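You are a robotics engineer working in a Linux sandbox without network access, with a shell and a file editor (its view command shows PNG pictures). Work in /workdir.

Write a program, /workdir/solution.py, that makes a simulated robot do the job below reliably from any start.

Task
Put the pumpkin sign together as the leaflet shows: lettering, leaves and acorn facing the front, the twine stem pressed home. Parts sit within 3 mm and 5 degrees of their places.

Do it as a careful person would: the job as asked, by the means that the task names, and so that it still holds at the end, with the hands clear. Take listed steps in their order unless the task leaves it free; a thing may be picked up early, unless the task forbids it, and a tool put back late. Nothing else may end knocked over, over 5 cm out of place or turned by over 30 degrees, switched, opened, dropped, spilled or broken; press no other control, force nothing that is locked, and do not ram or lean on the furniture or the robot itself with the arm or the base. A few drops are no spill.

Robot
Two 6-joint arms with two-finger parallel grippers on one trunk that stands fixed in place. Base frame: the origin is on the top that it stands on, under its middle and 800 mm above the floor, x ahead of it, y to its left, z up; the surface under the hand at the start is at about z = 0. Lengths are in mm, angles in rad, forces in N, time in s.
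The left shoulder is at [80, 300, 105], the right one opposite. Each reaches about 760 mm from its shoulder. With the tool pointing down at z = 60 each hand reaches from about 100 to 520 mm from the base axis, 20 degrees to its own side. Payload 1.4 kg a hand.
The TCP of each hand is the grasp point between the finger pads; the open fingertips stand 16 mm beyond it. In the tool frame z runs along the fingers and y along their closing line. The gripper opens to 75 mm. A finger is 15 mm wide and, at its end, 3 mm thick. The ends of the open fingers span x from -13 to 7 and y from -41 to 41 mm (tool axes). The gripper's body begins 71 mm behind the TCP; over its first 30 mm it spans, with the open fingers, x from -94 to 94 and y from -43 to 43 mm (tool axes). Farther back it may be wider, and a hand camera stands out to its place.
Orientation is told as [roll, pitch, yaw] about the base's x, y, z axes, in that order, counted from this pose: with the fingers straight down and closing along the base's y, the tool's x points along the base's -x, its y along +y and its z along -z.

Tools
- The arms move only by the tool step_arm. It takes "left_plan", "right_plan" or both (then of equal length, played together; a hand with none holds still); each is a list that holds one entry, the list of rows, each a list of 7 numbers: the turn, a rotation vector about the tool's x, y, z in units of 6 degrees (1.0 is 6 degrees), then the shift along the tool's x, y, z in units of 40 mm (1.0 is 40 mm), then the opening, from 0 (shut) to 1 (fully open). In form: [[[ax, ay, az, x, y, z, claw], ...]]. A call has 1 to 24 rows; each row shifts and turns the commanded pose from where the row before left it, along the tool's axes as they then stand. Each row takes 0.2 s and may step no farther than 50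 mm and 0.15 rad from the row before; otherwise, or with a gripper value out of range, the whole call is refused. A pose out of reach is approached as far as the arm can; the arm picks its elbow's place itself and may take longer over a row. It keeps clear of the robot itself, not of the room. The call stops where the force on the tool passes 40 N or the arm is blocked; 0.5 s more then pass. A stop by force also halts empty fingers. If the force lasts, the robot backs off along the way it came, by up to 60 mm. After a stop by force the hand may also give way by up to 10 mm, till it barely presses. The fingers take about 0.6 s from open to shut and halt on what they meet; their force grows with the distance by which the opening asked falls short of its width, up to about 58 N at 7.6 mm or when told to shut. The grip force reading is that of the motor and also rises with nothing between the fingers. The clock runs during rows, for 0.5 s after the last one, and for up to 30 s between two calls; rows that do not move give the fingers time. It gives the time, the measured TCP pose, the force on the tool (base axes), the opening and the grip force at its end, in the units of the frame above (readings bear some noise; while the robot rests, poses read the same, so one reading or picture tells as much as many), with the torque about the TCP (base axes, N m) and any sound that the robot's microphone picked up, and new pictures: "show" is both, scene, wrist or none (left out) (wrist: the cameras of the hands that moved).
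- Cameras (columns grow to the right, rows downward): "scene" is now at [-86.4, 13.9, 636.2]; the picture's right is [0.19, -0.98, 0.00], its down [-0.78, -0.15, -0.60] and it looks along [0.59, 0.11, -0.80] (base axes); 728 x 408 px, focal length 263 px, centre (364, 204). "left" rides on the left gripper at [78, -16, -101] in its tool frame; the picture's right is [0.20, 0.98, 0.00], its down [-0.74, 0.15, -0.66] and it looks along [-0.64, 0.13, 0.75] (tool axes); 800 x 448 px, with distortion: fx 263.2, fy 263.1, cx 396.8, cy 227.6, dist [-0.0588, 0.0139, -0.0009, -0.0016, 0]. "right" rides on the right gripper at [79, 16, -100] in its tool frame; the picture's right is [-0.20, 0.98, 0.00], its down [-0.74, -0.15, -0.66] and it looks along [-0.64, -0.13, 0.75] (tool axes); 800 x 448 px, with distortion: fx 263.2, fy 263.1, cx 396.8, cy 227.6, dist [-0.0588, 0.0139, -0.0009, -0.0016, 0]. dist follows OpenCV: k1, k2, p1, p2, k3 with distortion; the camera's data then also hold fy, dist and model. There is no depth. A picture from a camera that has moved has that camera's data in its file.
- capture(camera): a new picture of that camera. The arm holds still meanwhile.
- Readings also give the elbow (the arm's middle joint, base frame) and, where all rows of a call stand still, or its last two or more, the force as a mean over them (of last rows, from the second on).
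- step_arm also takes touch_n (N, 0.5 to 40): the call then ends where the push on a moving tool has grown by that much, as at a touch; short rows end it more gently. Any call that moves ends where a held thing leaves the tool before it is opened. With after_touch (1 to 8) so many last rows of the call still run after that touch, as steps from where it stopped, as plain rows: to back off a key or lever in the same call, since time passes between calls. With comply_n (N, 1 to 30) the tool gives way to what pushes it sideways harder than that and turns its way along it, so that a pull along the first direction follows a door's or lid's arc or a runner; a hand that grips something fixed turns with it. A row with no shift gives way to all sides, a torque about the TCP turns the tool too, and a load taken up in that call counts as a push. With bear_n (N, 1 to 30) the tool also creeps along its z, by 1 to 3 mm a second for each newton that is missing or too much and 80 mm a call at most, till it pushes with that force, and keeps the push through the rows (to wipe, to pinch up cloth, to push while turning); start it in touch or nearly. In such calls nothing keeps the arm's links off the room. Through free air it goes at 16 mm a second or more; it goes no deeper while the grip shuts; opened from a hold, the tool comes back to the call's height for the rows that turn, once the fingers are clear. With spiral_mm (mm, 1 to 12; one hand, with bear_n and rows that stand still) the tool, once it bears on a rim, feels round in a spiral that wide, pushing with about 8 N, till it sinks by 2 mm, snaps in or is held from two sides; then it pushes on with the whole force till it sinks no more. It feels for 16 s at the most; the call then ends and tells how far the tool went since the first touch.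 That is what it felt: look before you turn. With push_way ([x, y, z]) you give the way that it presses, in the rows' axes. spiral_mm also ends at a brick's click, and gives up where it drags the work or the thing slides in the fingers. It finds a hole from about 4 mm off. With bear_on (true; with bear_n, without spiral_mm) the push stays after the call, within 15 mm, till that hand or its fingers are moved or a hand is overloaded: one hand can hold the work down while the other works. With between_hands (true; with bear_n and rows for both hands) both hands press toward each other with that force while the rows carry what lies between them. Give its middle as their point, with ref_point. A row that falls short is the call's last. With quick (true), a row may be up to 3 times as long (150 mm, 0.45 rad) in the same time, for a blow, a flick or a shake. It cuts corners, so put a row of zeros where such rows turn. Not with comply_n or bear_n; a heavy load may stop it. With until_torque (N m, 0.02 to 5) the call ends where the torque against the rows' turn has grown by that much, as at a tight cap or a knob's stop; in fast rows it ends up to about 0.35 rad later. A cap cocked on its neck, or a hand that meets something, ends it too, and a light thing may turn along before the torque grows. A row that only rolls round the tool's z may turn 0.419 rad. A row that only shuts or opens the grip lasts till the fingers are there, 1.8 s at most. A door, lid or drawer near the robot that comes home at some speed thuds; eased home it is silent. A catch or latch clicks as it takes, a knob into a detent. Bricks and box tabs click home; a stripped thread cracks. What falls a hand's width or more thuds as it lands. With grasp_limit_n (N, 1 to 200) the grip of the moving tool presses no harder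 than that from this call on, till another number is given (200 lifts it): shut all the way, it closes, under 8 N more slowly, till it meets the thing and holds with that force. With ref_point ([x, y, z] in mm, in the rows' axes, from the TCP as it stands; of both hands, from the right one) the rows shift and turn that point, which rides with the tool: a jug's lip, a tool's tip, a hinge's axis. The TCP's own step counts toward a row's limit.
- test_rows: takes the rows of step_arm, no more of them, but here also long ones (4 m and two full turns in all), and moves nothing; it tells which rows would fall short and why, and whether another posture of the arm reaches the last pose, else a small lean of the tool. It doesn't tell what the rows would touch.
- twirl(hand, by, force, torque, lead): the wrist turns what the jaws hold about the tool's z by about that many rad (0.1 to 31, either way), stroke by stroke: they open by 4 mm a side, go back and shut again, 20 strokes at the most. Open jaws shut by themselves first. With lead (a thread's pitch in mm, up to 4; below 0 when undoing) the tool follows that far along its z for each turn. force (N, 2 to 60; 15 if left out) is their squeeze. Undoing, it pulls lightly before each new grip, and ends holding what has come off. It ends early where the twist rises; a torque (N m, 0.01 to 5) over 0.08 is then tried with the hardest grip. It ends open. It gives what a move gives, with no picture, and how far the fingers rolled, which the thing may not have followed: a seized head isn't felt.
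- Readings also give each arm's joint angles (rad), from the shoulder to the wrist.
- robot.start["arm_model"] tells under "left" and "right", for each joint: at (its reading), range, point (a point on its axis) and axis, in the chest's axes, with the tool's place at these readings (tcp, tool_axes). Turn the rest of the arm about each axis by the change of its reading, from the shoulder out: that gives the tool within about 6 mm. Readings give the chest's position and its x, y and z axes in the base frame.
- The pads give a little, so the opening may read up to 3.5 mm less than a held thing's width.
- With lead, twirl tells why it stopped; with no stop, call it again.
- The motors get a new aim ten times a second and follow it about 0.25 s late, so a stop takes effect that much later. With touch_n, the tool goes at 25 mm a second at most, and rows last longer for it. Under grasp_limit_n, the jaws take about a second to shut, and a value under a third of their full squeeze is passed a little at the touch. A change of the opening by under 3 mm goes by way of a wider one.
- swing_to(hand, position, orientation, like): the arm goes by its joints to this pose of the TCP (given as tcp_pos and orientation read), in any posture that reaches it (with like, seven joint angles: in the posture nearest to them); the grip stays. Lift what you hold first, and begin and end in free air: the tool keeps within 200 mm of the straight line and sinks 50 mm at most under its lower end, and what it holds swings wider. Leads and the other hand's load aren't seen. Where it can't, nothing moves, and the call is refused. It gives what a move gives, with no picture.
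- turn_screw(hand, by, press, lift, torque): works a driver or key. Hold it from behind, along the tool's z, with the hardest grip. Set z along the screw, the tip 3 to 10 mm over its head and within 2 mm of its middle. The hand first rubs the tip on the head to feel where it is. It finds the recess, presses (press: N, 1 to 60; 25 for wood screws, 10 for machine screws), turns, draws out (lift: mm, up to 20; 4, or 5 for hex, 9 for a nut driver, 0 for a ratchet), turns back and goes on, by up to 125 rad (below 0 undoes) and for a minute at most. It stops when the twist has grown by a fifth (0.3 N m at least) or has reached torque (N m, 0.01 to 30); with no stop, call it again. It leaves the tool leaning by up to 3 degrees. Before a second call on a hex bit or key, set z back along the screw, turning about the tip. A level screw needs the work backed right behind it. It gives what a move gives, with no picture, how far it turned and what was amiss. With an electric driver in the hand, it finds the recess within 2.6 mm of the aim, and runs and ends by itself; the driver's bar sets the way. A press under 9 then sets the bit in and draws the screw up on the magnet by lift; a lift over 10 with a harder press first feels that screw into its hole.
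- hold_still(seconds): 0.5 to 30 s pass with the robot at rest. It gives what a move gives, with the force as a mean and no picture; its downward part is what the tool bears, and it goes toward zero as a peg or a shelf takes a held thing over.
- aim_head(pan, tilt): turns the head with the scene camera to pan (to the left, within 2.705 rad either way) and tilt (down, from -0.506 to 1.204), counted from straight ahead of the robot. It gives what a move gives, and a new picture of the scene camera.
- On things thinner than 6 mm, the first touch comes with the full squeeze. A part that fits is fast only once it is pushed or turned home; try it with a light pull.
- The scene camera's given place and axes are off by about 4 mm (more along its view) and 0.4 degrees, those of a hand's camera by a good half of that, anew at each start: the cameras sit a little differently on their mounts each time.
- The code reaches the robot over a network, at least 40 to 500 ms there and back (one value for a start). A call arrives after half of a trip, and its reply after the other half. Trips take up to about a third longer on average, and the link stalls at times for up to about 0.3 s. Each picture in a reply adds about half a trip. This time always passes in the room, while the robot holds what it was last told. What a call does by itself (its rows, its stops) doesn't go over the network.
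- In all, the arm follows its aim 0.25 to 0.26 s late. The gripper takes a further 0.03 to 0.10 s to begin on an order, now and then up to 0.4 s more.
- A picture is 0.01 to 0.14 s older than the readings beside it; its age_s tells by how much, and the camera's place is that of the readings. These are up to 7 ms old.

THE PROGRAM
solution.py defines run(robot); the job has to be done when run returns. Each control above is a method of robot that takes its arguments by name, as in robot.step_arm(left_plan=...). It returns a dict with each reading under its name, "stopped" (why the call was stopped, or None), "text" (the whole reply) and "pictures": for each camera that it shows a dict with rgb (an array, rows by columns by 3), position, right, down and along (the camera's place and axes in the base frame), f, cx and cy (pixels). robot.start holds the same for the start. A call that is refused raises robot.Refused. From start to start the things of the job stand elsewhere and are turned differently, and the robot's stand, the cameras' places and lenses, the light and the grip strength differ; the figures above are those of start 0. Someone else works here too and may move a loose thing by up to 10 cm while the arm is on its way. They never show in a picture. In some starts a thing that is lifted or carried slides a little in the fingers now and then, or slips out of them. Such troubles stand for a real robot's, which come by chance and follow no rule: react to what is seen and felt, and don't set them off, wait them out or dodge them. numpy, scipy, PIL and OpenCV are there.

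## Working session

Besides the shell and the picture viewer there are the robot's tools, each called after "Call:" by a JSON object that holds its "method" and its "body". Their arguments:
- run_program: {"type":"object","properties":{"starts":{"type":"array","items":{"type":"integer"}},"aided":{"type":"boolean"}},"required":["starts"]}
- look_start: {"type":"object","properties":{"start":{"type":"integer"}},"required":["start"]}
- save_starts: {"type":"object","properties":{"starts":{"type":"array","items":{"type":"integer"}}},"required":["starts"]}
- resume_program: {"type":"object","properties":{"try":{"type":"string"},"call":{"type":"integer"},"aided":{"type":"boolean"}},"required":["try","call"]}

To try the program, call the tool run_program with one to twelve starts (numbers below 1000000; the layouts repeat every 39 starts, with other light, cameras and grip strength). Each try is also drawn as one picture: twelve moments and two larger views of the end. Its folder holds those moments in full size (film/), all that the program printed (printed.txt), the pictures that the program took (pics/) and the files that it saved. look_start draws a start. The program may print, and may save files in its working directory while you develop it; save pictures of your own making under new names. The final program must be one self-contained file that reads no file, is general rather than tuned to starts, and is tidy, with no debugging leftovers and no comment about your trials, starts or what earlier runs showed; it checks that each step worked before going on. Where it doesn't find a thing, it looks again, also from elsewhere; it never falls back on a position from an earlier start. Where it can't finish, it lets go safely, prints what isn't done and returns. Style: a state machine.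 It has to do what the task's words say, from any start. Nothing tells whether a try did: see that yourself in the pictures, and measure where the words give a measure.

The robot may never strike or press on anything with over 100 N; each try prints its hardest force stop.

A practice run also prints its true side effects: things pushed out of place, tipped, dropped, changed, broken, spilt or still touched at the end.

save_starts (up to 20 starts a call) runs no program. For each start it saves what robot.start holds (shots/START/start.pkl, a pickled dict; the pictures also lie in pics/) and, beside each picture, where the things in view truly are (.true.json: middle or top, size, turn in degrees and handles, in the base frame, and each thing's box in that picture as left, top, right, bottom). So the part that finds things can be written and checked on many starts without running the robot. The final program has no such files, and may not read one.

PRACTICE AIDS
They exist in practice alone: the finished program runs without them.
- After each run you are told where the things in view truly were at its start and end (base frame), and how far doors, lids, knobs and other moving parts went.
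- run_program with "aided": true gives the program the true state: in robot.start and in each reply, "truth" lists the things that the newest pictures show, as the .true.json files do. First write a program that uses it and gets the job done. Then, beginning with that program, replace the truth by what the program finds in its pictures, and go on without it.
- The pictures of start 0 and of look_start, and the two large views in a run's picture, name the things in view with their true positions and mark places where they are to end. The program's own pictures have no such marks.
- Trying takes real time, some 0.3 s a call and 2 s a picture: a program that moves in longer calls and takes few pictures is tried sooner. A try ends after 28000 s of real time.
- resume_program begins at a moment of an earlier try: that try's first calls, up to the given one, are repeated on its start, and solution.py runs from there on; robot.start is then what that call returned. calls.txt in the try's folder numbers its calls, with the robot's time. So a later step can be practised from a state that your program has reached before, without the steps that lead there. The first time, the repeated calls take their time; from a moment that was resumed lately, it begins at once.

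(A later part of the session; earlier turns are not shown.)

Call:
{"method": "run_program", "body": {"starts": [129,130,131,133,134,135,137,138,139,140,141,142]}}

```text
start 129: the program ran to its end; ended at 689 s after 451 calls; force stops 0; side effects: none; picture: runs/024_start129/film.png
truly, at the start (base frame, mm): slotted sign foot middle [313.0, 22.0, 16.0], turned -177.0 degrees; pumpkin-shaped sign board middle [339.0, 213.0, 87.0], turned -117.0 degrees; acorn spray middle [401.0, -312.0, 11.0], turned -56.0 degrees; leaf spray middle [274.0, -186.0, 51.0], turned -92.0 degrees; twine stem middle [386.0, -136.0, 39.0], turned -2.0 degrees; sign rest middle [339.0, 213.0, 14.0], turned -117.0 degrees; fabric maple leaf middle [402.0, -402.0, 0.0], its own corners [[419.0, -442.0, 0.0], [423.0, -364.0, 0.0], [379.0, -358.0, 0.0], [374.0, -443.0, 0.0]], 100% lying open; sign trimmings board middle [334.0, -188.0, 13.0], turned -92.0 degrees; mini pumpkin middle [477.0, 480.0, 36.0], turned -47.0 degrees; fabric maple leaf middle [517.0, -435.0, 0.0], its own corners [[538.0, -474.0, 0.0], [535.0, -395.0, 0.0], [490.0, -394.0, 0.0], [493.0, -479.0, 0.0]], 100% lying open; fabric maple leaf middle [265.0, -413.0, 0.0], its own corners [[306.0, -399.0, 0.0], [228.0, -389.0, 0.0], [219.0, -433.0, 0.0], [304.0, -444.0, 0.0]], 100% lying open; fabric maple leaf middle [332.0, -501.0, 0.0], its own corners [[334.0, -545.0, 0.0], [366.0, -472.0, 0.0], [326.0, -451.0, 0.0], [292.0, -530.0, 0.0]], 100% lying open; mini pumpkin middle [540.0, 495.0, 36.0], turned 141.0 degrees; large pine cone middle [625.0, -384.0, 31.0], turned 0.0 degrees; fabric maple leaf middle [447.0, -537.0, 0.0], its own corners [[452.0, -581.0, 0.0], [479.0, -507.0, 0.0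], [438.0, -488.0, 0.0], [408.0, -568.0, 0.0]], 100% lying open; tall foam gourd middle [320.0, 567.0, 75.0], turned -76.0 degrees
truly, at the end (base frame, mm): slotted sign foot middle [233.0, 8.0, 16.0], turned 90.0 degrees; pumpkin-shaped sign board middle [233.0, 7.0, 92.0], turned -91.0 degrees; acorn spray middle [226.0, 63.0, 198.0], turned -91.0 degrees; leaf spray middle [233.0, -49.0, 198.0], turned -90.0 degrees; twine stem middle [233.0, 7.0, 178.0], turned -54.0 degrees; mini pumpkin middle [267.0, 480.0, 36.0], turned 118.0 degrees; fabric maple leaf middle [265.0, -413.0, 0.0], its own corners [[306.0, -399.0, 0.0], [228.0, -389.0, 0.0], [219.0, -433.0, 0.0], [304.0, -444.0, 0.0]], 100% lying open; tall foam gourd middle [320.0, 567.0, 75.0], turned -76.0 degrees; mini pumpkin middle [330.0, 495.0, 36.0], turned -5.0 degrees; wooden crate middle [300.0, 560.0, 55.0], turned 0.0 degrees; fabric maple leaf middle [332.0, -501.0, 0.0], its own corners [[334.0, -545.0, 0.0], [366.0, -472.0, 0.0], [326.0, -451.0, 0.0], [292.0, -530.0, 0.0]], 100% lying open; fabric maple leaf middle [402.0, -402.0, 0.0], its own corners [[419.0, -442.0, 0.0], [423.0, -364.0, 0.0], [379.0, -358.0, 0.0], [374.0, -443.0, 0.0]], 100% lying open; fabric maple leaf middle [259.0, -608.0, 0.0], its own corners [[302.0, -609.0, 0.0], [233.0, -572.0, 0.0], [209.0, -610.0, 0.0], [285.0, -650.0, 0.0]], 100% lying open; sign trimmings board middle [334.0, -188.0, 13.0], turned -92.0 degrees; sign rest middle [339.0, 213.0, 14.0], turned -117.0 degrees; fabric maple leaf middle [447.0, -537.0, 0.0], its own corners [[452.0, -581.0, 0.0], [479.0, -507.0, 0.0], [438.0, -488.0, 0.0], [408.0, -568.0, 0.0]], 100% lying open
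truly, parts that move: middle bench drawer slides from 0 (shut) to 360 (open) mm: 0 at the start, 0 to 0 on the way, 0 at the end; lantern door turns from 0 (shut) to 120 (open) degrees: 0 at the start, 0 to 0 on the way, 0 at the end
The sign is put together.
real 1293 cpu 135 {'aim_head': 2, 'step_arm': 568, 'hold_still': 115, 'capture': 262}

start 130: the program ran to its end; ended at 899 s after 501 calls; force stops 0; side effects: none; picture: runs/024_start130/film.png
truly, at the start (base frame, mm): slotted sign foot middle [177.0, -65.0, 16.0], turned -178.0 degrees; pumpkin-shaped sign board middle [268.0, 161.0, 87.0], turned -60.0 degrees; acorn spray middle [285.0, -185.0, 13.0], turned -16.0 degrees; leaf spray middle [234.0, -335.0, 51.0], turned -94.0 degrees; twine stem middle [376.0, -209.0, 10.0], turned 10.0 degrees; mini pumpkin middle [280.0, 395.0, 36.0], turned -5.0 degrees; mini pumpkin middle [217.0, 380.0, 36.0], turned 118.0 degrees; sign trimmings board middle [293.0, -339.0, 13.0], turned -94.0 degrees; mini pumpkin middle [427.0, 380.0, 36.0], turned -47.0 degrees; sign rest middle [267.0, 162.0, 14.0], turned -60.0 degrees; tall foam gourd middle [270.0, 467.0, 75.0], turned -76.0 degrees; wooden crate middle [250.0, 460.0, 55.0], turned 0.0 degrees; mini pumpkin middle [490.0, 395.0, 36.0], turned 141.0 degrees; wooden crate middle [460.0, 460.0, 55.0], turned 0.0 degrees; sign leaflet middle [525.0, -85.0, 133.0], turned -86.0 degrees; fabric maple leaf middle [352.0, -502.0, 0.0], its own corners [[369.0, -542.0, 0.0], [373.0, -464.0, 0.0], [329.0, -458.0, 0.0], [324.0, -543.0, 0.0]], 100% lying open
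truly, at the end (base frame, mm): slotted sign foot middle [171.0, -2.0, 16.0], turned -90.0 degrees; pumpkin-shaped sign board middle [172.0, -1.0, 92.0], turned -89.0 degrees; acorn spray middle [163.0, 55.0, 198.0], turned -90.0 degrees; leaf spray middle [172.0, -57.0, 198.0], turned -90.0 degrees; twine stem middle [172.0, -1.0, 178.0], turned -97.0 degrees; tall foam gourd middle [270.0, 467.0, 75.0], turned -76.0 degrees; wooden crate middle [250.0, 460.0, 55.0], turned 0.0 degrees; mini pumpkin middle [217.0, 380.0, 36.0], turned 118.0 degrees; mini pumpkin middle [280.0, 395.0, 36.0], turned -5.0 degrees; sign trimmings board middle [293.0, -339.0, 13.0], turned -94.0 degrees; fabric maple leaf middle [215.0, -513.0, 0.0], its own corners [[256.0, -499.0, 0.0], [178.0, -489.0, 0.0], [169.0, -533.0, 0.0], [254.0, -544.0, 0.0]], 100% lying open; fabric maple leaf middle [352.0, -502.0, 0.0], its own corners [[369.0, -542.0, 0.0], [373.0, -464.0, 0.0], [329.0, -458.0, 0.0], [324.0, -543.0, 0.0]], 100% lying open; tall foam gourd middle [440.0, 542.0, 76.0], turned 39.0 degrees; tall foam gourd middle [480.0, 467.0, 75.0], turned 134.0 degrees; wooden crate middle [460.0, 460.0, 55.0], turned 0.0 degrees; fabric maple leaf middle [282.0, -601.0, 0.0], its own corners [[284.0, -645.0, 0.0], [316.0, -572.0, 0.0], [276.0, -551.0, 0.0], [242.0, -630.0, 0.0]], 100% lying open
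truly, parts that move: middle bench drawer slides from 0 (shut) to 360 (open) mm: 0 at the start, 0 to 0 on the way, 0 at the end; lantern door turns from 0 (shut) to 120 (open) degrees: 0 at the start, 0 to 0 on the way, 0 at the end
The sign is put together.
real 1504 cpu 155 {'aim_head': 2, 'step_arm': 710, 'hold_still': 137, 'capture': 294}

start 131: the program ran to its end; ended at 868 s after 484 calls; force stops 0; side effects: none; picture: runs/024_start131/film.png
truly, at the start (base frame, mm): slotted sign foot middle [233.0, -86.0, 16.0], turned 14.0 degrees; pumpkin-shaped sign board middle [326.0, 107.0, 87.0], turned -92.0 degrees; acorn spray middle [231.0, -166.0, 11.0], turned 163.0 degrees; leaf spray middle [297.0, -312.0, 51.0], turned -96.0 degrees; twine stem middle [412.0, -270.0, 39.0], turned -6.0 degrees; sign trimmings board middle [356.0, -319.0, 13.0], turned -96.0 degrees; mini pumpkin middle [330.0, 395.0, 36.0], turned -5.0 degrees; mini pumpkin middle [267.0, 380.0, 36.0], turned 118.0 degrees; mini pumpkin middle [540.0, 395.0, 36.0], turned 141.0 degrees; tall foam gourd middle [320.0, 467.0, 75.0], turned -76.0 degrees; wooden crate middle [300.0, 460.0, 55.0], turned 0.0 degrees; wooden crate middle [510.0, 460.0, 55.0], turned 0.0 degrees; tall foam gourd middle [530.0, 467.0, 75.0], turned 134.0 degrees; sign rest middle [326.0, 108.0, 14.0], turned -92.0 degrees; fabric maple leaf middle [402.0, -502.0, 0.0], its own corners [[419.0, -542.0, 0.0], [423.0, -464.0, 0.0], [379.0, -458.0, 0.0], [374.0, -543.0, 0.0]], 100% lying open; tall foam gourd middle [490.0, 542.0, 76.0], turned 39.0 degrees
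truly, at the end (base frame, mm): slotted sign foot middle [191.0, -1.0, 16.0], turned 90.0 degrees; pumpkin-shaped sign board middle [191.0, -2.0, 92.0], turned -90.0 degrees; acorn spray middle [183.0, 54.0, 198.0], turned -90.0 degrees; leaf spray middle [191.0, -57.0, 198.0], turned -90.0 degrees; twine stem middle [191.0, -2.0, 178.0], turned 57.0 degrees; tall foam gourd middle [320.0, 467.0, 75.0], turned -76.0 degrees; wooden crate middle [300.0, 460.0, 55.0], turned 0.0 degrees; mini pumpkin middle [267.0, 380.0, 36.0], turned 118.0 degrees; mini pumpkin middle [330.0, 395.0, 36.0], turned -5.0 degrees; fabric maple leaf middle [265.0, -513.0, 0.0], its own corners [[306.0, -499.0, 0.0], [228.0, -489.0, 0.0], [219.0, -533.0, 0.0], [304.0, -544.0, 0.0]], 100% lying open; sign trimmings board middle [356.0, -319.0, 13.0], turned -96.0 degrees; fabric maple leaf middle [402.0, -502.0, 0.0], its own corners [[419.0, -542.0, 0.0], [423.0, -464.0, 0.0], [379.0, -458.0, 0.0], [374.0, -543.0, 0.0]], 100% lying open; fabric maple leaf middle [332.0, -601.0, 0.0], its own corners [[334.0, -645.0, 0.0], [366.0, -572.0, 0.0], [326.0, -551.0, 0.0], [292.0, -630.0, 0.0]], 100% lying open; mini pumpkin middle [477.0, 380.0, 36.0], turned -47.0 degrees; tall foam gourd middle [490.0, 542.0, 76.0], turned 39.0 degrees; wooden crate middle [510.0, 460.0, 55.0], turned 0.0 degrees
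truly, parts that move: middle bench drawer slides from 0 (shut) to 360 (open) mm: 0 at the start, 0 to 0 on the way, 0 at the end; lantern door turns from 0 (shut) to 120 (open) degrees: 0 at the start, 0 to 0 on the way, 0 at the end
The sign is put together.
real 1493 cpu 158 {'aim_head': 2, 'step_arm': 660, 'hold_still': 131, 'capture': 309}

start 133: the program ran to its end; ended at 876 s after 556 calls; force stops 0; side effects: none; picture: runs/024_start133/film.png
truly, at the start (base frame, mm): slotted sign foot middle [368.0, -162.0, 16.0], turned 95.0 degrees; pumpkin-shaped sign board middle [331.0, 87.0, 87.0], turned -95.0 degrees; acorn spray middle [203.0, -480.0, 16.0], turned 10.0 degrees; leaf spray middle [290.0, -459.0, 51.0], turned -86.0 degrees; twine stem middle [396.0, -396.0, 39.0], turned 4.0 degrees; mini pumpkin middle [330.0, 295.0, 36.0], turned -5.0 degrees; tall foam gourd middle [320.0, 367.0, 75.0], turned -76.0 degrees; wooden crate middle [300.0, 360.0, 55.0], turned 0.0 degrees; wooden crate middle [510.0, 360.0, 55.0], turned 0.0 degrees; mini pumpkin middle [267.0, 280.0, 36.0], turned 118.0 degrees; tall foam gourd middle [530.0, 367.0, 75.0], turned 134.0 degrees; mini pumpkin middle [540.0, 295.0, 36.0], turned 141.0 degrees; tall foam gourd middle [490.0, 442.0, 76.0], turned 39.0 degrees; sign trimmings board middle [350.0, -455.0, 13.0], turned -86.0 degrees; sign leaflet middle [567.0, -127.0, 133.0], turned -89.0 degrees; sign rest middle [331.0, 87.0, 14.0], turned -95.0 degrees
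truly, at the end (base frame, mm): slotted sign foot middle [195.0, -2.0, 16.0], turned -90.0 degrees; pumpkin-shaped sign board middle [195.0, -3.0, 92.0], turned -90.0 degrees; acorn spray middle [187.0, 53.0, 198.0], turned -90.0 degrees; leaf spray middle [195.0, -58.0, 198.0], turned -90.0 degrees; twine stem middle [195.0, -3.0, 178.0], turned 152.0 degrees; tall foam gourd middle [320.0, 367.0, 75.0], turned -76.0 degrees; wooden crate middle [300.0, 360.0, 55.0], turned 0.0 degrees; mini pumpkin middle [267.0, 280.0, 36.0], turned 118.0 degrees; mini pumpkin middle [330.0, 295.0, 36.0], turned -5.0 degrees; sign trimmings board middle [371.0, -418.0, 13.0], turned -94.0 degrees; tall foam gourd middle [490.0, 442.0, 76.0], turned 39.0 degrees; fabric maple leaf middle [265.0, -613.0, 0.0], its own corners [[306.0, -599.0, 0.0], [228.0, -589.0, 0.0], [219.0, -633.0, 0.0], [304.0, -644.0, 0.0]], 100% lying open; tall foam gourd middle [530.0, 367.0, 75.0], turned 134.0 degrees; fabric maple leaf middle [402.0, -602.0, 0.0], its own corners [[419.0, -642.0, 0.0], [423.0, -564.0, 0.0], [379.0, -558.0, 0.0], [374.0, -643.0, 0.0]], 100% lying open; wooden crate middle [510.0, 360.0, 55.0], turned 0.0 degrees; mini pumpkin middle [477.0, 280.0, 36.0], turned -47.0 degrees
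truly, parts that move: middle bench drawer slides from 0 (shut) to 360 (open) mm: 0 at the start, 0 to 0 on the way, 0 at the end; lantern door turns from 0 (shut) to 120 (open) degrees: 0 at the start, 0 to 0 on the way, 0 at the end; right bench drawer slides from 0 (shut) to 360 (open) mm: 0 at the start, 0 to 0 on the way, 0 at the end
The sign is put together.
real 1575 cpu 156 {'aim_head': 2, 'step_arm': 782, 'hold_still': 140, 'capture': 300}

start 134: the program ran to its end; ended at 853 s after 470 calls; force stops 0; side effects: none; picture: runs/024_start134/film.png
truly, at the start (base frame, mm): slotted sign foot middle [283.0, -152.0, 16.0], turned -158.0 degrees; pumpkin-shaped sign board middle [323.0, 75.0, 87.0], turned -71.0 degrees; acorn spray middle [194.0, -430.0, 16.0], turned -20.0 degrees; leaf spray middle [285.0, -445.0, 51.0], turned -93.0 degrees; twine stem middle [397.0, -396.0, 39.0], turned -3.0 degrees; mini pumpkin middle [330.0, 295.0, 36.0], turned -5.0 degrees; tall foam gourd middle [320.0, 367.0, 75.0], turned -76.0 degrees; mini pumpkin middle [477.0, 280.0, 36.0], turned -47.0 degrees; wooden crate middle [300.0, 360.0, 55.0], turned 0.0 degrees; fabric maple leaf middle [265.0, -613.0, 0.0], its own corners [[306.0, -599.0, 0.0], [228.0, -589.0, 0.0], [219.0, -633.0, 0.0], [304.0, -644.0, 0.0]], 100% lying open; wooden crate middle [510.0, 360.0, 55.0], turned 0.0 degrees; mini pumpkin middle [267.0, 280.0, 36.0], turned 118.0 degrees; tall foam gourd middle [530.0, 367.0, 75.0], turned 134.0 degrees; mini pumpkin middle [540.0, 295.0, 36.0], turned 141.0 degrees; tall foam gourd middle [490.0, 442.0, 76.0], turned 39.0 degrees; fabric maple leaf middle [332.0, -701.0, 0.0], its own corners [[334.0, -745.0,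 0.0], [366.0, -672.0, 0.0], [326.0, -651.0, 0.0], [292.0, -730.0, 0.0]], 100% lying open
truly, at the end (base frame, mm): slotted sign foot middle [192.0, 1.0, 16.0], turned -90.0 degrees; pumpkin-shaped sign board middle [192.0, 1.0, 92.0], turned -90.0 degrees; acorn spray middle [184.0, 56.0, 198.0], turned -90.0 degrees; leaf spray middle [191.0, -55.0, 198.0], turned -90.0 degrees; twine stem middle [192.0, 1.0, 178.0], turned 152.0 degrees; tall foam gourd middle [320.0, 367.0, 75.0], turned -76.0 degrees; wooden crate middle [300.0, 360.0, 55.0], turned 0.0 degrees; mini pumpkin middle [267.0, 280.0, 36.0], turned 118.0 degrees; sign trimmings board middle [345.0, -448.0, 13.0], turned -93.0 degrees; mini pumpkin middle [330.0, 295.0, 36.0], turned -5.0 degrees; tall foam gourd middle [490.0, 442.0, 76.0], turned 39.0 degrees; fabric maple leaf middle [265.0, -613.0, 0.0], its own corners [[306.0, -599.0, 0.0], [228.0, -589.0, 0.0], [219.0, -633.0, 0.0], [304.0, -644.0, 0.0]], 100% lying open; fabric maple leaf middle [402.0, -602.0, 0.0], its own corners [[419.0, -642.0, 0.0], [423.0, -564.0, 0.0], [379.0, -558.0, 0.0], [374.0, -643.0, 0.0]], 100% lying open; tall foam gourd middle [530.0, 367.0, 75.0], turned 134.0 degrees; wooden crate middle [510.0, 360.0, 55.0], turned 0.0 degrees; mini pumpkin middle [477.0, 280.0, 36.0], turned -47.0 degrees
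truly, parts that move: right bench drawer slides from 0 (shut) to 360 (open) mm: 0 at the start, 0 to 0 on the way, 0 at the end; lantern door turns from 0 (shut) to 120 (open) degrees: 0 at the start, 0 to 0 on the way, 0 at the end; middle bench drawer slides from 0 (shut) to 360 (open) mm: 0 at the start, 0 to 0 on the way, 0 at the end
The sign is put together.
real 1469 cpu 140 {'aim_head': 2, 'step_arm': 695, 'hold_still': 135, 'capture': 294}

start 135: the program ran to its end; ended at 756 s after 464 calls; force stops 0; side effects: none; picture: runs/024_start135/film.png
truly, at the start (base frame, mm): slotted sign foot middle [278.0, -9.0, 16.0], turned 172.0 degrees; pumpkin-shaped sign board middle [367.0, 233.0, 87.0], turned -110.0 degrees; acorn spray middle [497.0, -333.0, 13.0], turned -125.0 degrees; leaf spray middle [293.0, -218.0, 51.0], turned -94.0 degrees; twine stem middle [406.0, -171.0, 39.0], turned -4.0 degrees; sign rest middle [367.0, 233.0, 14.0], turned -110.0 degrees; sign trimmings board middle [353.0, -222.0, 13.0], turned -94.0 degrees; fabric maple leaf middle [402.0, -402.0, 0.0], its own corners [[419.0, -442.0, 0.0], [423.0, -364.0, 0.0], [379.0, -358.0, 0.0], [374.0, -443.0, 0.0]], 100% lying open; mini pumpkin middle [477.0, 480.0, 36.0], turned -47.0 degrees; fabric maple leaf middle [265.0, -413.0, 0.0], its own corners [[306.0, -399.0, 0.0], [228.0, -389.0, 0.0], [219.0, -433.0, 0.0], [304.0, -444.0, 0.0]], 100% lying open; fabric maple leaf middle [517.0, -435.0, 0.0], its own corners [[538.0, -474.0, 0.0], [535.0, -395.0, 0.0], [490.0, -394.0, 0.0], [493.0, -479.0, 0.0]], 100% lying open; fabric maple leaf middle [332.0, -501.0, 0.0], its own corners [[334.0, -545.0, 0.0], [366.0, -472.0, 0.0], [326.0, -451.0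, 0.0], [292.0, -530.0, 0.0]], 100% lying open; mini pumpkin middle [540.0, 495.0, 36.0], turned 141.0 degrees; large pine cone middle [625.0, -384.0, 31.0], turned 0.0 degrees; fabric maple leaf middle [447.0, -537.0, 0.0], its own corners [[452.0, -581.0, 0.0], [479.0, -507.0, 0.0], [438.0, -488.0, 0.0], [408.0, -568.0, 0.0]], 100% lying open; tall foam gourd middle [320.0, 567.0, 75.0], turned -76.0 degrees
truly, at the end (base frame, mm): slotted sign foot middle [248.0, -3.0, 16.0], turned 90.0 degrees; pumpkin-shaped sign board middle [248.0, -3.0, 92.0], turned -90.0 degrees; acorn spray middle [240.0, 53.0, 198.0], turned -90.0 degrees; leaf spray middle [248.0, -59.0, 198.0], turned -90.0 degrees; twine stem middle [248.0, -3.0, 178.0], turned -40.0 degrees; mini pumpkin middle [267.0, 480.0, 36.0], turned 118.0 degrees; tall foam gourd middle [320.0, 567.0, 75.0], turned -76.0 degrees; fabric maple leaf middle [265.0, -413.0, 0.0], its own corners [[306.0, -399.0, 0.0], [228.0, -389.0, 0.0], [219.0, -433.0, 0.0], [304.0, -444.0, 0.0]], 100% lying open; mini pumpkin middle [330.0, 495.0, 36.0], turned -5.0 degrees; wooden crate middle [300.0, 560.0, 55.0], turned 0.0 degrees; fabric maple leaf middle [332.0, -501.0, 0.0], its own corners [[334.0, -545.0, 0.0], [366.0, -472.0, 0.0], [326.0, -451.0, 0.0], [292.0, -530.0, 0.0]], 100% lying open; fabric maple leaf middle [402.0, -402.0, 0.0], its own corners [[419.0, -442.0, 0.0], [423.0, -364.0, 0.0], [379.0, -358.0, 0.0], [374.0, -443.0, 0.0]], 100% lying open; fabric maple leaf middle [259.0, -608.0, 0.0], its own corners [[302.0, -609.0, 0.0], [233.0, -572.0, 0.0], [209.0, -610.0, 0.0], [285.0, -650.0, 0.0]], 100% lying open; sign trimmings board middle [353.0, -222.0, 13.0], turned -94.0 degrees; sign rest middle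 [367.0, 233.0, 14.0], turned -110.0 degrees; fabric maple leaf middle [447.0, -537.0, 0.0], its own corners [[452.0, -581.0, 0.0], [479.0, -507.0, 0.0], [438.0, -488.0, 0.0], [408.0, -568.0, 0.0]], 100% lying open
truly, parts that move: lantern door turns from 0 (shut) to 120 (open) degrees: 0 at the start, 0 to 0 on the way, 0 at the end
the left arm finds no free way
The sign is put together.
real 1427 cpu 176 {'aim_head': 2, 'step_arm': 611, 'hold_still': 117, 'capture': 262, 'swing_to': 2}

start 137: the program ran to its end; ended at 2797 s after 1230 calls; force stops 0; side effects: none; picture: runs/024_start137/film.png
truly, at the start (base frame, mm): slotted sign foot middle [253.0, 217.0, 16.0], turned 123.0 degrees; pumpkin-shaped sign board middle [300.0, 482.0, 87.0], turned -75.0 degrees; acorn spray middle [595.0, -120.0, 16.0], turned 21.0 degrees; leaf spray middle [244.0, -21.0, 51.0], turned -80.0 degrees; twine stem middle [343.0, 52.0, 39.0], turned 10.0 degrees; fabric maple leaf middle [447.0, -337.0, 0.0], its own corners [[452.0, -381.0, 0.0], [479.0, -307.0, 0.0], [438.0, -288.0, 0.0], [408.0, -368.0, 0.0]], 100% lying open; fabric maple leaf middle [332.0, -301.0, 0.0], its own corners [[334.0, -345.0, 0.0], [366.0, -272.0, 0.0], [326.0, -251.0, 0.0], [292.0, -330.0, 0.0]], 100% lying open; fabric maple leaf middle [402.0, -202.0, 0.0], its own corners [[419.0, -242.0, 0.0], [423.0, -164.0, 0.0], [379.0, -158.0, 0.0], [374.0, -243.0, 0.0]], 100% lying open; sign leaflet middle [558.0, 240.0, 133.0], turned -82.0 degrees; fabric maple leaf middle [517.0, -235.0, 0.0], its own corners [[538.0, -274.0, 0.0], [535.0, -195.0, 0.0], [490.0, -194.0, 0.0], [493.0, -279.0, 0.0]], 100% lying open; fabric maple leaf middle [265.0, -213.0,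 0.0], its own corners [[306.0, -199.0, 0.0], [228.0, -189.0, 0.0], [219.0, -233.0, 0.0], [304.0, -244.0, 0.0]], 100% lying open; fabric maple leaf middle [259.0, -408.0, 0.0], its own corners [[302.0, -409.0, 0.0], [233.0, -372.0, 0.0], [209.0, -410.0, 0.0], [285.0, -450.0, 0.0]], 100% lying open; fabric maple leaf middle [565.0, -369.0, 0.0], its own corners [[532.0, -340.0, 0.0], [562.0, -413.0, 0.0], [605.0, -398.0, 0.0], [572.0, -319.0, 0.0]], 100% lying open; sign rest middle [300.0, 482.0, 14.0], turned -75.0 degrees; large pine cone middle [625.0, -184.0, 31.0], turned 0.0 degrees; large pine cone middle [655.0, -350.0, 35.0], turned 140.0 degrees
truly, at the end (base frame, mm): slotted sign foot middle [132.0, 77.0, 16.0], turned 86.0 degrees; pumpkin-shaped sign board middle [132.0, 77.0, 92.0], turned -94.0 degrees; acorn spray middle [82.0, 158.0, 20.0], turned -123.0 degrees; leaf spray middle [78.0, -59.0, 7.0], turned 11.0 degrees; twine stem middle [113.0, 108.0, 43.0], turned -179.0 degrees; fabric maple leaf middle [259.0, -408.0, 0.0], its own corners [[302.0, -409.0, 0.0], [233.0, -372.0, 0.0], [209.0, -410.0, 0.0], [285.0, -450.0, 0.0]], 100% lying open; sign rest middle [300.0, 482.0, 14.0], turned -75.0 degrees; fabric maple leaf middle [332.0, -301.0, 0.0], its own corners [[334.0, -345.0, 0.0], [366.0, -272.0, 0.0], [326.0, -251.0, 0.0], [292.0, -330.0, 0.0]], 100% lying open; fabric maple leaf middle [265.0, -213.0, 0.0], its own corners [[306.0, -199.0, 0.0], [228.0, -189.0, 0.0], [219.0, -233.0, 0.0], [304.0, -244.0, 0.0]], 100% lying open; fabric maple leaf middle [447.0, -337.0, 0.0], its own corners [[452.0, -381.0, 0.0], [479.0, -307.0, 0.0], [438.0, -288.0, 0.0], [408.0, -368.0, 0.0]], 100% lying open; fabric maple leaf middle [402.0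, -202.0, 0.0], its own corners [[419.0, -242.0, 0.0], [423.0, -164.0, 0.0], [379.0, -158.0, 0.0], [374.0, -243.0, 0.0]], 100% lying open
truly, parts that move: middle bench drawer slides from 0 (shut) to 360 (open) mm: 0 at the start, 0 to 0 on the way, 0 at the end; right bench drawer slides from 0 (shut) to 360 (open) mm: 0 at the start, 0 to 0 on the way, 0 at the end; lantern door turns from 0 (shut) to 120 (open) degrees: 0 at the start, 0 to 0 on the way, 0 at the end; left bench drawer slides from 0 (shut) to 360 (open) mm: 0 at the start, 0 to 0 on the way, 0 at the end
not to be seen: stem
not to be seen: stem
not to be seen: stem
not to be seen: stem
not to be seen: stem
not to be seen: stem
not to be seen: stem
not to be seen: stem
not to be seen: stem
not to be seen: stem
Not in place: stem
real 3836 cpu 448 {'aim_head': 2, 'step_arm': 2100, 'hold_still': 367, 'capture': 634, 'swing_to': 43}

start 138: the program ran to its end; ended at 1104 s after 619 calls; force stops 0; side effects: none; picture: runs/024_start138/film.png
truly, at the start (base frame, mm): slotted sign foot middle [267.0, 204.0, 16.0], turned -135.0 degrees; pumpkin-shaped sign board middle [307.0, 465.0, 87.0], turned -86.0 degrees; acorn spray middle [188.0, 19.0, 16.0], turned -115.0 degrees; leaf spray middle [293.0, 3.0, 51.0], turned -98.0 degrees; twine stem middle [421.0, 126.0, 11.0], turned -13.0 degrees; fabric maple leaf middle [447.0, -337.0, 0.0], its own corners [[452.0, -381.0, 0.0], [479.0, -307.0, 0.0], [438.0, -288.0, 0.0], [408.0, -368.0, 0.0]], 100% lying open; fabric maple leaf middle [332.0, -301.0, 0.0], its own corners [[334.0, -345.0, 0.0], [366.0, -272.0, 0.0], [326.0, -251.0, 0.0], [292.0, -330.0, 0.0]], 100% lying open; fabric maple leaf middle [402.0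, -202.0, 0.0], its own corners [[419.0, -242.0, 0.0], [423.0, -164.0, 0.0], [379.0, -158.0, 0.0], [374.0, -243.0, 0.0]], 100% lying open; fabric maple leaf middle [517.0, -235.0, 0.0], its own corners [[538.0, -274.0, 0.0], [535.0, -195.0, 0.0], [490.0, -194.0, 0.0], [493.0, -279.0, 0.0]], 100% lying open; fabric maple leaf middle [265.0, -213.0, 0.0], its own corners [[306.0, -199.0, 0.0], [228.0, -189.0, 0.0], [219.0, -233.0, 0.0], [304.0, -244.0, 0.0]], 100% lying open; sign leaflet middle [578.0, 181.0, 133.0], turned -89.0 degrees; sign rest middle [307.0, 465.0, 14.0], turned -86.0 degrees; fabric maple leaf middle [259.0, -408.0, 0.0], its own corners [[302.0, -409.0, 0.0], [233.0, -372.0, 0.0], [209.0, -410.0, 0.0], [285.0, -450.0, 0.0]], 100% lying open; fabric maple leaf middle [565.0, -369.0, 0.0], its own corners [[532.0, -340.0, 0.0], [562.0, -413.0, 0.0], [605.0, -398.0, 0.0], [572.0, -319.0, 0.0]], 100% lying open; large pine cone middle [625.0, -184.0, 31.0], turned 0.0 degrees; large pine cone middle [655.0, -350.0, 35.0], turned 140.0 degrees
truly, at the end (base frame, mm): slotted sign foot middle [190.0, 90.0, 16.0], turned 90.0 degrees; pumpkin-shaped sign board middle [190.0, 90.0, 92.0], turned -90.0 degrees; acorn spray middle [183.0, 145.0, 198.0], turned -90.0 degrees; leaf spray middle [190.0, 34.0, 198.0], turned -90.0 degrees; twine stem middle [190.0, 90.0, 178.0], turned -95.0 degrees; sign rest middle [307.0, 465.0, 14.0], turned -86.0 degrees; fabric maple leaf middle [259.0, -408.0, 0.0], its own corners [[302.0, -409.0, 0.0], [233.0, -372.0, 0.0], [209.0, -410.0, 0.0], [285.0, -450.0, 0.0]], 100% lying open; fabric maple leaf middle [332.0, -301.0, 0.0], its own corners [[334.0, -345.0, 0.0], [366.0, -272.0, 0.0], [326.0, -251.0, 0.0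], [292.0, -330.0, 0.0]], 100% lying open; fabric maple leaf middle [265.0, -213.0, 0.0], its own corners [[306.0, -199.0, 0.0], [228.0, -189.0, 0.0], [219.0, -233.0, 0.0], [304.0, -244.0, 0.0]], 100% lying open; fabric maple leaf middle [447.0, -337.0, 0.0], its own corners [[452.0, -381.0, 0.0], [479.0, -307.0, 0.0], [438.0, -288.0, 0.0], [408.0, -368.0, 0.0]], 100% lying open; fabric maple leaf middle [402.0, -202.0, 0.0], its own corners [[419.0, -242.0, 0.0], [423.0, -164.0, 0.0], [379.0, -158.0, 0.0], [374.0, -243.0, 0.0]], 100% lying open
truly, parts that move: middle bench drawer slides from 0 (shut) to 360 (open) mm: 0 at the start, 0 to 0 on the way, 0 at the end; right bench drawer slides from 0 (shut) to 360 (open) mm: 0 at the start, 0 to 0 on the way, 0 at the end; lantern door turns from 0 (shut) to 120 (open) degrees: 0 at the start, 0 to 0 on the way, 0 at the end
the foot has moved
The sign is put together.
real 2062 cpu 310 {'aim_head': 2, 'step_arm': 982, 'hold_still': 162, 'capture': 310, 'swing_to': 5}

start 139: the program ran to its end; ended at 1143 s after 627 calls; force stops 0; side effects: none; picture: runs/024_start139/film.png
truly, at the start (base frame, mm): slotted sign foot middle [247.0, 222.0, 16.0], turned -143.0 degrees; pumpkin-shaped sign board middle [312.0, 459.0, 87.0], turned -83.0 degrees; acorn spray middle [200.0, 5.0, 11.0], turned -168.0 degrees; leaf spray middle [265.0, -31.0, 51.0], turned -94.0 degrees; twine stem middle [475.0, 7.0, 10.0], turned -92.0 degrees; fabric maple leaf middle [447.0, -337.0, 0.0], its own corners [[452.0, -381.0, 0.0], [479.0, -307.0, 0.0], [438.0, -288.0, 0.0], [408.0, -368.0, 0.0]], 100% lying open; fabric maple leaf middle [332.0, -301.0, 0.0], its own corners [[334.0, -345.0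, 0.0], [366.0, -272.0, 0.0], [326.0, -251.0, 0.0], [292.0, -330.0, 0.0]], 100% lying open; fabric maple leaf middle [402.0, -202.0, 0.0], its own corners [[419.0, -242.0, 0.0], [423.0, -164.0, 0.0], [379.0, -158.0, 0.0], [374.0, -243.0, 0.0]], 100% lying open; fabric maple leaf middle [517.0, -235.0, 0.0], its own corners [[538.0, -274.0, 0.0], [535.0, -195.0, 0.0], [490.0, -194.0, 0.0], [493.0, -279.0, 0.0]], 100% lying open; sign leaflet middle [587.0, 279.0, 133.0], turned -92.0 degrees; fabric maple leaf middle [265.0, -213.0, 0.0], its own corners [[306.0, -199.0, 0.0], [228.0, -189.0, 0.0], [219.0, -233.0, 0.0], [304.0, -244.0, 0.0]], 100% lying open; sign rest middle [312.0, 459.0, 14.0], turned -83.0 degrees; fabric maple leaf middle [565.0, -369.0, 0.0], its own corners [[532.0, -340.0, 0.0], [562.0, -413.0, 0.0], [605.0, -398.0, 0.0], [572.0, -319.0, 0.0]], 100% lying open; fabric maple leaf middle [259.0, -408.0, 0.0], its own corners [[302.0, -409.0, 0.0], [233.0, -372.0, 0.0], [209.0, -410.0, 0.0], [285.0, -450.0, 0.0]], 100% lying open; large pine cone middle [625.0, -184.0, 31.0], turned 0.0 degrees; large pine cone middle [655.0, -350.0, 35.0], turned 140.0 degrees
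truly, at the end (base frame, mm): slotted sign foot middle [159.0, 42.0, 16.0], turned 90.0 degrees; pumpkin-shaped sign board middle [159.0, 41.0, 92.0], turned -90.0 degrees; acorn spray middle [151.0, 96.0, 198.0], turned -90.0 degrees; leaf spray middle [158.0, -15.0, 198.0], turned -90.0 degrees; twine stem middle [159.0, 41.0, 178.0], turned -171.0 degrees; fabric maple leaf middle [259.0, -408.0, 0.0], its own corners [[302.0, -409.0, 0.0], [233.0, -372.0, 0.0], [209.0, -410.0, 0.0], [285.0, -450.0, 0.0]], 100% lying open; sign rest middle [312.0, 459.0, 14.0], turned -83.0 degrees; fabric maple leaf middle [332.0, -301.0, 0.0], its own corners [[334.0, -345.0, 0.0], [366.0, -272.0, 0.0], [326.0, -251.0, 0.0], [292.0, -330.0, 0.0]], 100% lying open; fabric maple leaf middle [265.0, -213.0, 0.0], its own corners [[306.0, -199.0, 0.0], [228.0, -189.0, 0.0], [219.0, -233.0, 0.0], [304.0, -244.0, 0.0]], 100% lying open; fabric maple leaf middle [447.0, -337.0, 0.0], its own corners [[452.0, -381.0, 0.0], [479.0, -307.0, 0.0], [438.0, -288.0, 0.0], [408.0, -368.0, 0.0]], 100% lying open; fabric maple leaf middle [402.0, -202.0, 0.0], its own corners [[419.0, -242.0, 0.0], [423.0, -164.0, 0.0], [379.0, -158.0, 0.0], [374.0, -243.0, 0.0]], 100% lying open; mini pumpkin middle [330.0, 695.0, 36.0], turned -5.0 degrees
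truly, parts that move: right bench drawer slides from 0 (shut) to 360 (open) mm: 0 at the start, 0 to 0 on the way, 0 at the end; middle bench drawer slides from 0 (shut) to 360 (open) mm: 0 at the start, 0 to 0 on the way, 0 at the end; lantern door turns from 0 (shut) to 120 (open) degrees: 0 at the start, 0 to 0 on the way, 0 at the end
The sign is put together.
real 2000 cpu 269 {'aim_head': 2, 'step_arm': 903, 'hold_still': 177, 'capture': 366}

start 140: the program ran to its end; ended at 894 s after 515 calls; force stops 0; side effects: none; picture: runs/024_start140/film.png
truly, at the start (base frame, mm): slotted sign foot middle [210.0, -189.0, 16.0], turned -4.0 degrees; pumpkin-shaped sign board middle [291.0, 8.0, 87.0], turned -125.0 degrees; acorn spray middle [341.0, -272.0, 16.0], turned -129.0 degrees; twine stem middle [331.0, -381.0, 39.0], turned 1.0 degrees; mini pumpkin middle [427.0, 280.0, 36.0], turned -47.0 degrees; wooden crate middle [460.0, 360.0, 55.0], turned 0.0 degrees; tall foam gourd middle [480.0, 367.0, 75.0], turned 134.0 degrees; mini pumpkin middle [490.0, 295.0, 36.0], turned 141.0 degrees; mini pumpkin middle [280.0, 295.0, 36.0], turned -5.0 degrees; tall foam gourd middle [270.0, 367.0, 75.0], turned -76.0 degrees; tall foam gourd middle [440.0, 442.0, 76.0], turned 39.0 degrees; sign leaflet middle [523.0, -164.0, 133.0], turned -92.0 degrees; wooden crate middle [250.0, 360.0, 55.0], turned 0.0 degrees; mini pumpkin middle [217.0, 280.0, 36.0], turned 118.0 degrees; sign trimmings board middle [282.0, -437.0, 13.0], turned -89.0 degrees; short battery candle middle [610.0, 230.0, 50.0], turned 0.0 degrees
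truly, at the end (base frame, mm): slotted sign foot middle [128.0, -41.0, 16.0], turned 89.0 degrees; pumpkin-shaped sign board middle [128.0, -42.0, 92.0], turned -91.0 degrees; acorn spray middle [121.0, 14.0, 198.0], turned -91.0 degrees; leaf spray middle [126.0, -97.0, 198.0], turned -91.0 degrees; twine stem middle [128.0, -42.0, 178.0], turned 150.0 degrees; tall foam gourd middle [270.0, 367.0, 75.0], turned -76.0 degrees; wooden crate middle [250.0, 360.0, 55.0], turned 0.0 degrees; sign trimmings board middle [282.0, -437.0, 13.0], turned -89.0 degrees; mini pumpkin middle [280.0, 295.0, 36.0], turned -5.0 degrees; mini pumpkin middle [217.0, 280.0, 36.0], turned 118.0 degrees; tall foam gourd middle [440.0, 442.0, 76.0], turned 39.0 degrees; tall foam gourd middle [480.0, 367.0, 75.0], turned 134.0 degrees; wooden crate middle [460.0, 360.0, 55.0], turned 0.0 degrees; mini pumpkin middle [427.0, 280.0, 36.0], turned -47.0 degrees; fabric maple leaf middle [215.0, -613.0, 0.0], its own corners [[256.0, -599.0, 0.0], [178.0, -589.0, 0.0], [169.0, -633.0, 0.0], [254.0, -644.0, 0.0]], 100% lying open; fabric maple leaf middle [352.0, -602.0, 0.0], its own corners [[369.0, -642.0, 0.0], [373.0, -564.0, 0.0], [329.0, -558.0, 0.0], [324.0, -643.0, 0.0]], 100% lying open
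truly, parts that move: lantern door turns from 0 (shut) to 120 (open) degrees: 0 at the start, 0 to 0 on the way, 0 at the end
the foot has moved
the foot has slipped from the right hand
The sign is put together.
real 1544 cpu 179 {'aim_head': 2, 'step_arm': 692, 'hold_still': 132, 'capture': 299, 'swing_to': 5}

start 141: the program ran to its end; ended at 1328 s after 657 calls; force stops 0; side effects: none; picture: runs/024_start141/film.png
truly, at the start (base frame, mm): slotted sign foot middle [182.0, -91.0, 16.0], turned -159.0 degrees; pumpkin-shaped sign board middle [272.0, 125.0, 87.0], turned -109.0 degrees; acorn spray middle [235.0, -221.0, 16.0], turned -81.0 degrees; leaf spray middle [242.0, -383.0, 51.0], turned -82.0 degrees; twine stem middle [325.0, -229.0, 11.0], turned 178.0 degrees; mini pumpkin middle [427.0, 330.0, 36.0], turned -47.0 degrees; mini pumpkin middle [490.0, 345.0, 36.0], turned 141.0 degrees; wooden crate middle [460.0, 410.0, 55.0], turned 0.0 degrees; mini pumpkin middle [280.0, 345.0, 36.0], turned -5.0 degrees; tall foam gourd middle [480.0, 417.0, 75.0], turned 134.0 degrees; sign trimmings board middle [302.0, -375.0, 13.0], turned -82.0 degrees; tall foam gourd middle [270.0, 417.0, 75.0], turned -76.0 degrees; wooden crate middle [250.0, 410.0, 55.0], turned 0.0 degrees; mini pumpkin middle [217.0, 330.0, 36.0], turned 118.0 degrees; tall foam gourd middle [440.0, 492.0, 76.0], turned 39.0 degrees; sign leaflet middle [529.0, -111.0, 133.0], turned -90.0 degrees
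truly, at the end (base frame, mm): slotted sign foot middle [364.0, -43.0, 16.0], turned -90.0 degrees; pumpkin-shaped sign board middle [364.0, -43.0, 92.0], turned -90.0 degrees; acorn spray middle [357.0, 12.0, 198.0], turned -90.0 degrees; leaf spray middle [363.0, -99.0, 198.0], turned -91.0 degrees; twine stem middle [364.0, -43.0, 178.0], turned 106.0 degrees; tall foam gourd middle [270.0, 417.0, 75.0], turned -76.0 degrees; wooden crate middle [250.0, 410.0, 55.0], turned 0.0 degrees; mini pumpkin middle [217.0, 330.0, 36.0], turned 118.0 degrees; mini pumpkin middle [280.0, 345.0, 36.0], turned -5.0 degrees; sign trimmings board middle [302.0, -376.0, 13.0], turned -82.0 degrees; tall foam gourd middle [440.0, 492.0, 76.0], turned 39.0 degrees; fabric maple leaf middle [215.0, -563.0, 0.0], its own corners [[256.0, -549.0, 0.0], [178.0, -539.0, 0.0], [169.0, -583.0, 0.0], [254.0, -594.0, 0.0]], 100% lying open; tall foam gourd middle [480.0, 417.0, 75.0], turned 134.0 degrees; wooden crate middle [460.0, 410.0, 55.0], turned 0.0 degrees; fabric maple leaf middle [352.0, -552.0, 0.0], its own corners [[369.0, -592.0, 0.0], [373.0, -514.0, 0.0], [329.0, -508.0, 0.0], [324.0, -593.0, 0.0]], 100% lying open; mini pumpkin middle [490.0, 345.0, 36.0], turned 141.0 degrees
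truly, parts that move: lantern door turns from 0 (shut) to 120 (open) degrees: 0 at the start, 0 to 0 on the way, 0 at the end; middle bench drawer slides from 0 (shut) to 360 (open) mm: 0 at the start, 0 to 0 on the way, 0 at the end; right bench drawer slides from 0 (shut) to 360 (open) mm: 0 at the start, 0 to 0 on the way, 0 at the end
not to be seen: board
not to be seen: board
not to be seen: acorn spray
the stem is not where it was
The sign is put together.
real 2092 cpu 354 {'aim_head': 2, 'step_arm': 955, 'hold_still': 172, 'capture': 330, 'swing_to': 22}

start 142: the program ran to its end; ended at 850 s after 563 calls; force stops 0; side effects: none; picture: runs/024_start142/film.png
truly, at the start (base frame, mm): slotted sign foot middle [309.0, -160.0, 16.0], turned -7.0 degrees; pumpkin-shaped sign board middle [352.0, 57.0, 87.0], turned -111.0 degrees; acorn spray middle [545.0, -426.0, 16.0], turned 21.0 degrees; leaf spray middle [247.0, -371.0, 51.0], turned -97.0 degrees; twine stem middle [464.0, -331.0, 10.0], turned -102.0 degrees; mini pumpkin middle [330.0, 345.0, 36.0], turned -5.0 degrees; fabric maple leaf middle [265.0, -563.0, 0.0], its own corners [[306.0, -549.0, 0.0], [228.0, -539.0, 0.0], [219.0, -583.0, 0.0], [304.0, -594.0, 0.0]], 100% lying open; tall foam gourd middle [320.0, 417.0, 75.0], turned -76.0 degrees; mini pumpkin middle [267.0, 330.0, 36.0], turned 118.0 degrees; wooden crate middle [300.0, 410.0, 55.0], turned 0.0 degrees; fabric maple leaf middle [332.0, -651.0, 0.0], its own corners [[334.0, -695.0, 0.0], [366.0, -622.0, 0.0], [326.0, -601.0, 0.0], [292.0, -680.0, 0.0]], 100% lying open; mini pumpkin middle [540.0, 345.0, 36.0], turned 141.0 degrees; wooden crate middle [510.0, 410.0, 55.0], turned 0.0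 degrees; tall foam gourd middle [530.0, 417.0, 75.0], turned 134.0 degrees; fabric maple leaf middle [259.0, -758.0, 0.0], its own corners [[302.0, -759.0, 0.0], [233.0, -722.0, 0.0], [209.0, -760.0, 0.0], [285.0, -800.0, 0.0]], 100% lying open; tall foam gourd middle [490.0, 492.0, 76.0], turned 39.0 degrees
truly, at the end (base frame, mm): slotted sign foot middle [192.0, 7.0, 16.0], turned 90.0 degrees; pumpkin-shaped sign board middle [191.0, 6.0, 92.0], turned -90.0 degrees; acorn spray middle [185.0, 61.0, 198.0], turned -91.0 degrees; leaf spray middle [191.0, -50.0, 198.0], turned -90.0 degrees; twine stem middle [191.0, 6.0, 178.0], turned -44.0 degrees; tall foam gourd middle [320.0, 417.0, 75.0], turned -76.0 degrees; wooden crate middle [300.0, 410.0, 55.0], turned 0.0 degrees; mini pumpkin middle [267.0, 330.0, 36.0], turned 118.0 degrees; sign trimmings board middle [307.0, -378.0, 13.0], turned -97.0 degrees; mini pumpkin middle [330.0, 345.0, 36.0], turned -5.0 degrees; fabric maple leaf middle [265.0, -563.0, 0.0], its own corners [[306.0, -549.0, 0.0], [228.0, -539.0, 0.0], [219.0, -583.0, 0.0], [304.0, -594.0, 0.0]], 100% lying open; tall foam gourd middle [490.0, 492.0, 76.0], turned 39.0 degrees; fabric maple leaf middle [402.0, -552.0, 0.0], its own corners [[419.0, -592.0, 0.0], [423.0, -514.0, 0.0], [379.0, -508.0, 0.0], [374.0, -593.0, 0.0]], 100% lying open; mini pumpkin middle [477.0, 330.0, 36.0], turned -47.0 degrees; tall foam gourd middle [530.0, 417.0, 75.0], turned 134.0 degrees; wooden crate middle [510.0, 410.0, 55.0], turned 0.0 degrees
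truly, parts that move: right bench drawer slides from 0 (shut) to 360 (open) mm: 0 at the start, 0 to 0 on the way, 0 at the end; middle bench drawer slides from 0 (shut) to 360 (open) mm: 0 at the start, 0 to 0 on the way, 0 at the end; lantern door turns from 0 (shut) to 120 (open) degrees: 0 at the start, 0 to 0 on the way, 0 at the end
the left hand does not get to the acorn spray
The sign is put together.
real 1479 cpu 151 {'aim_head': 2, 'step_arm': 711, 'hold_still': 121, 'capture': 280, 'swing_to': 2}
```

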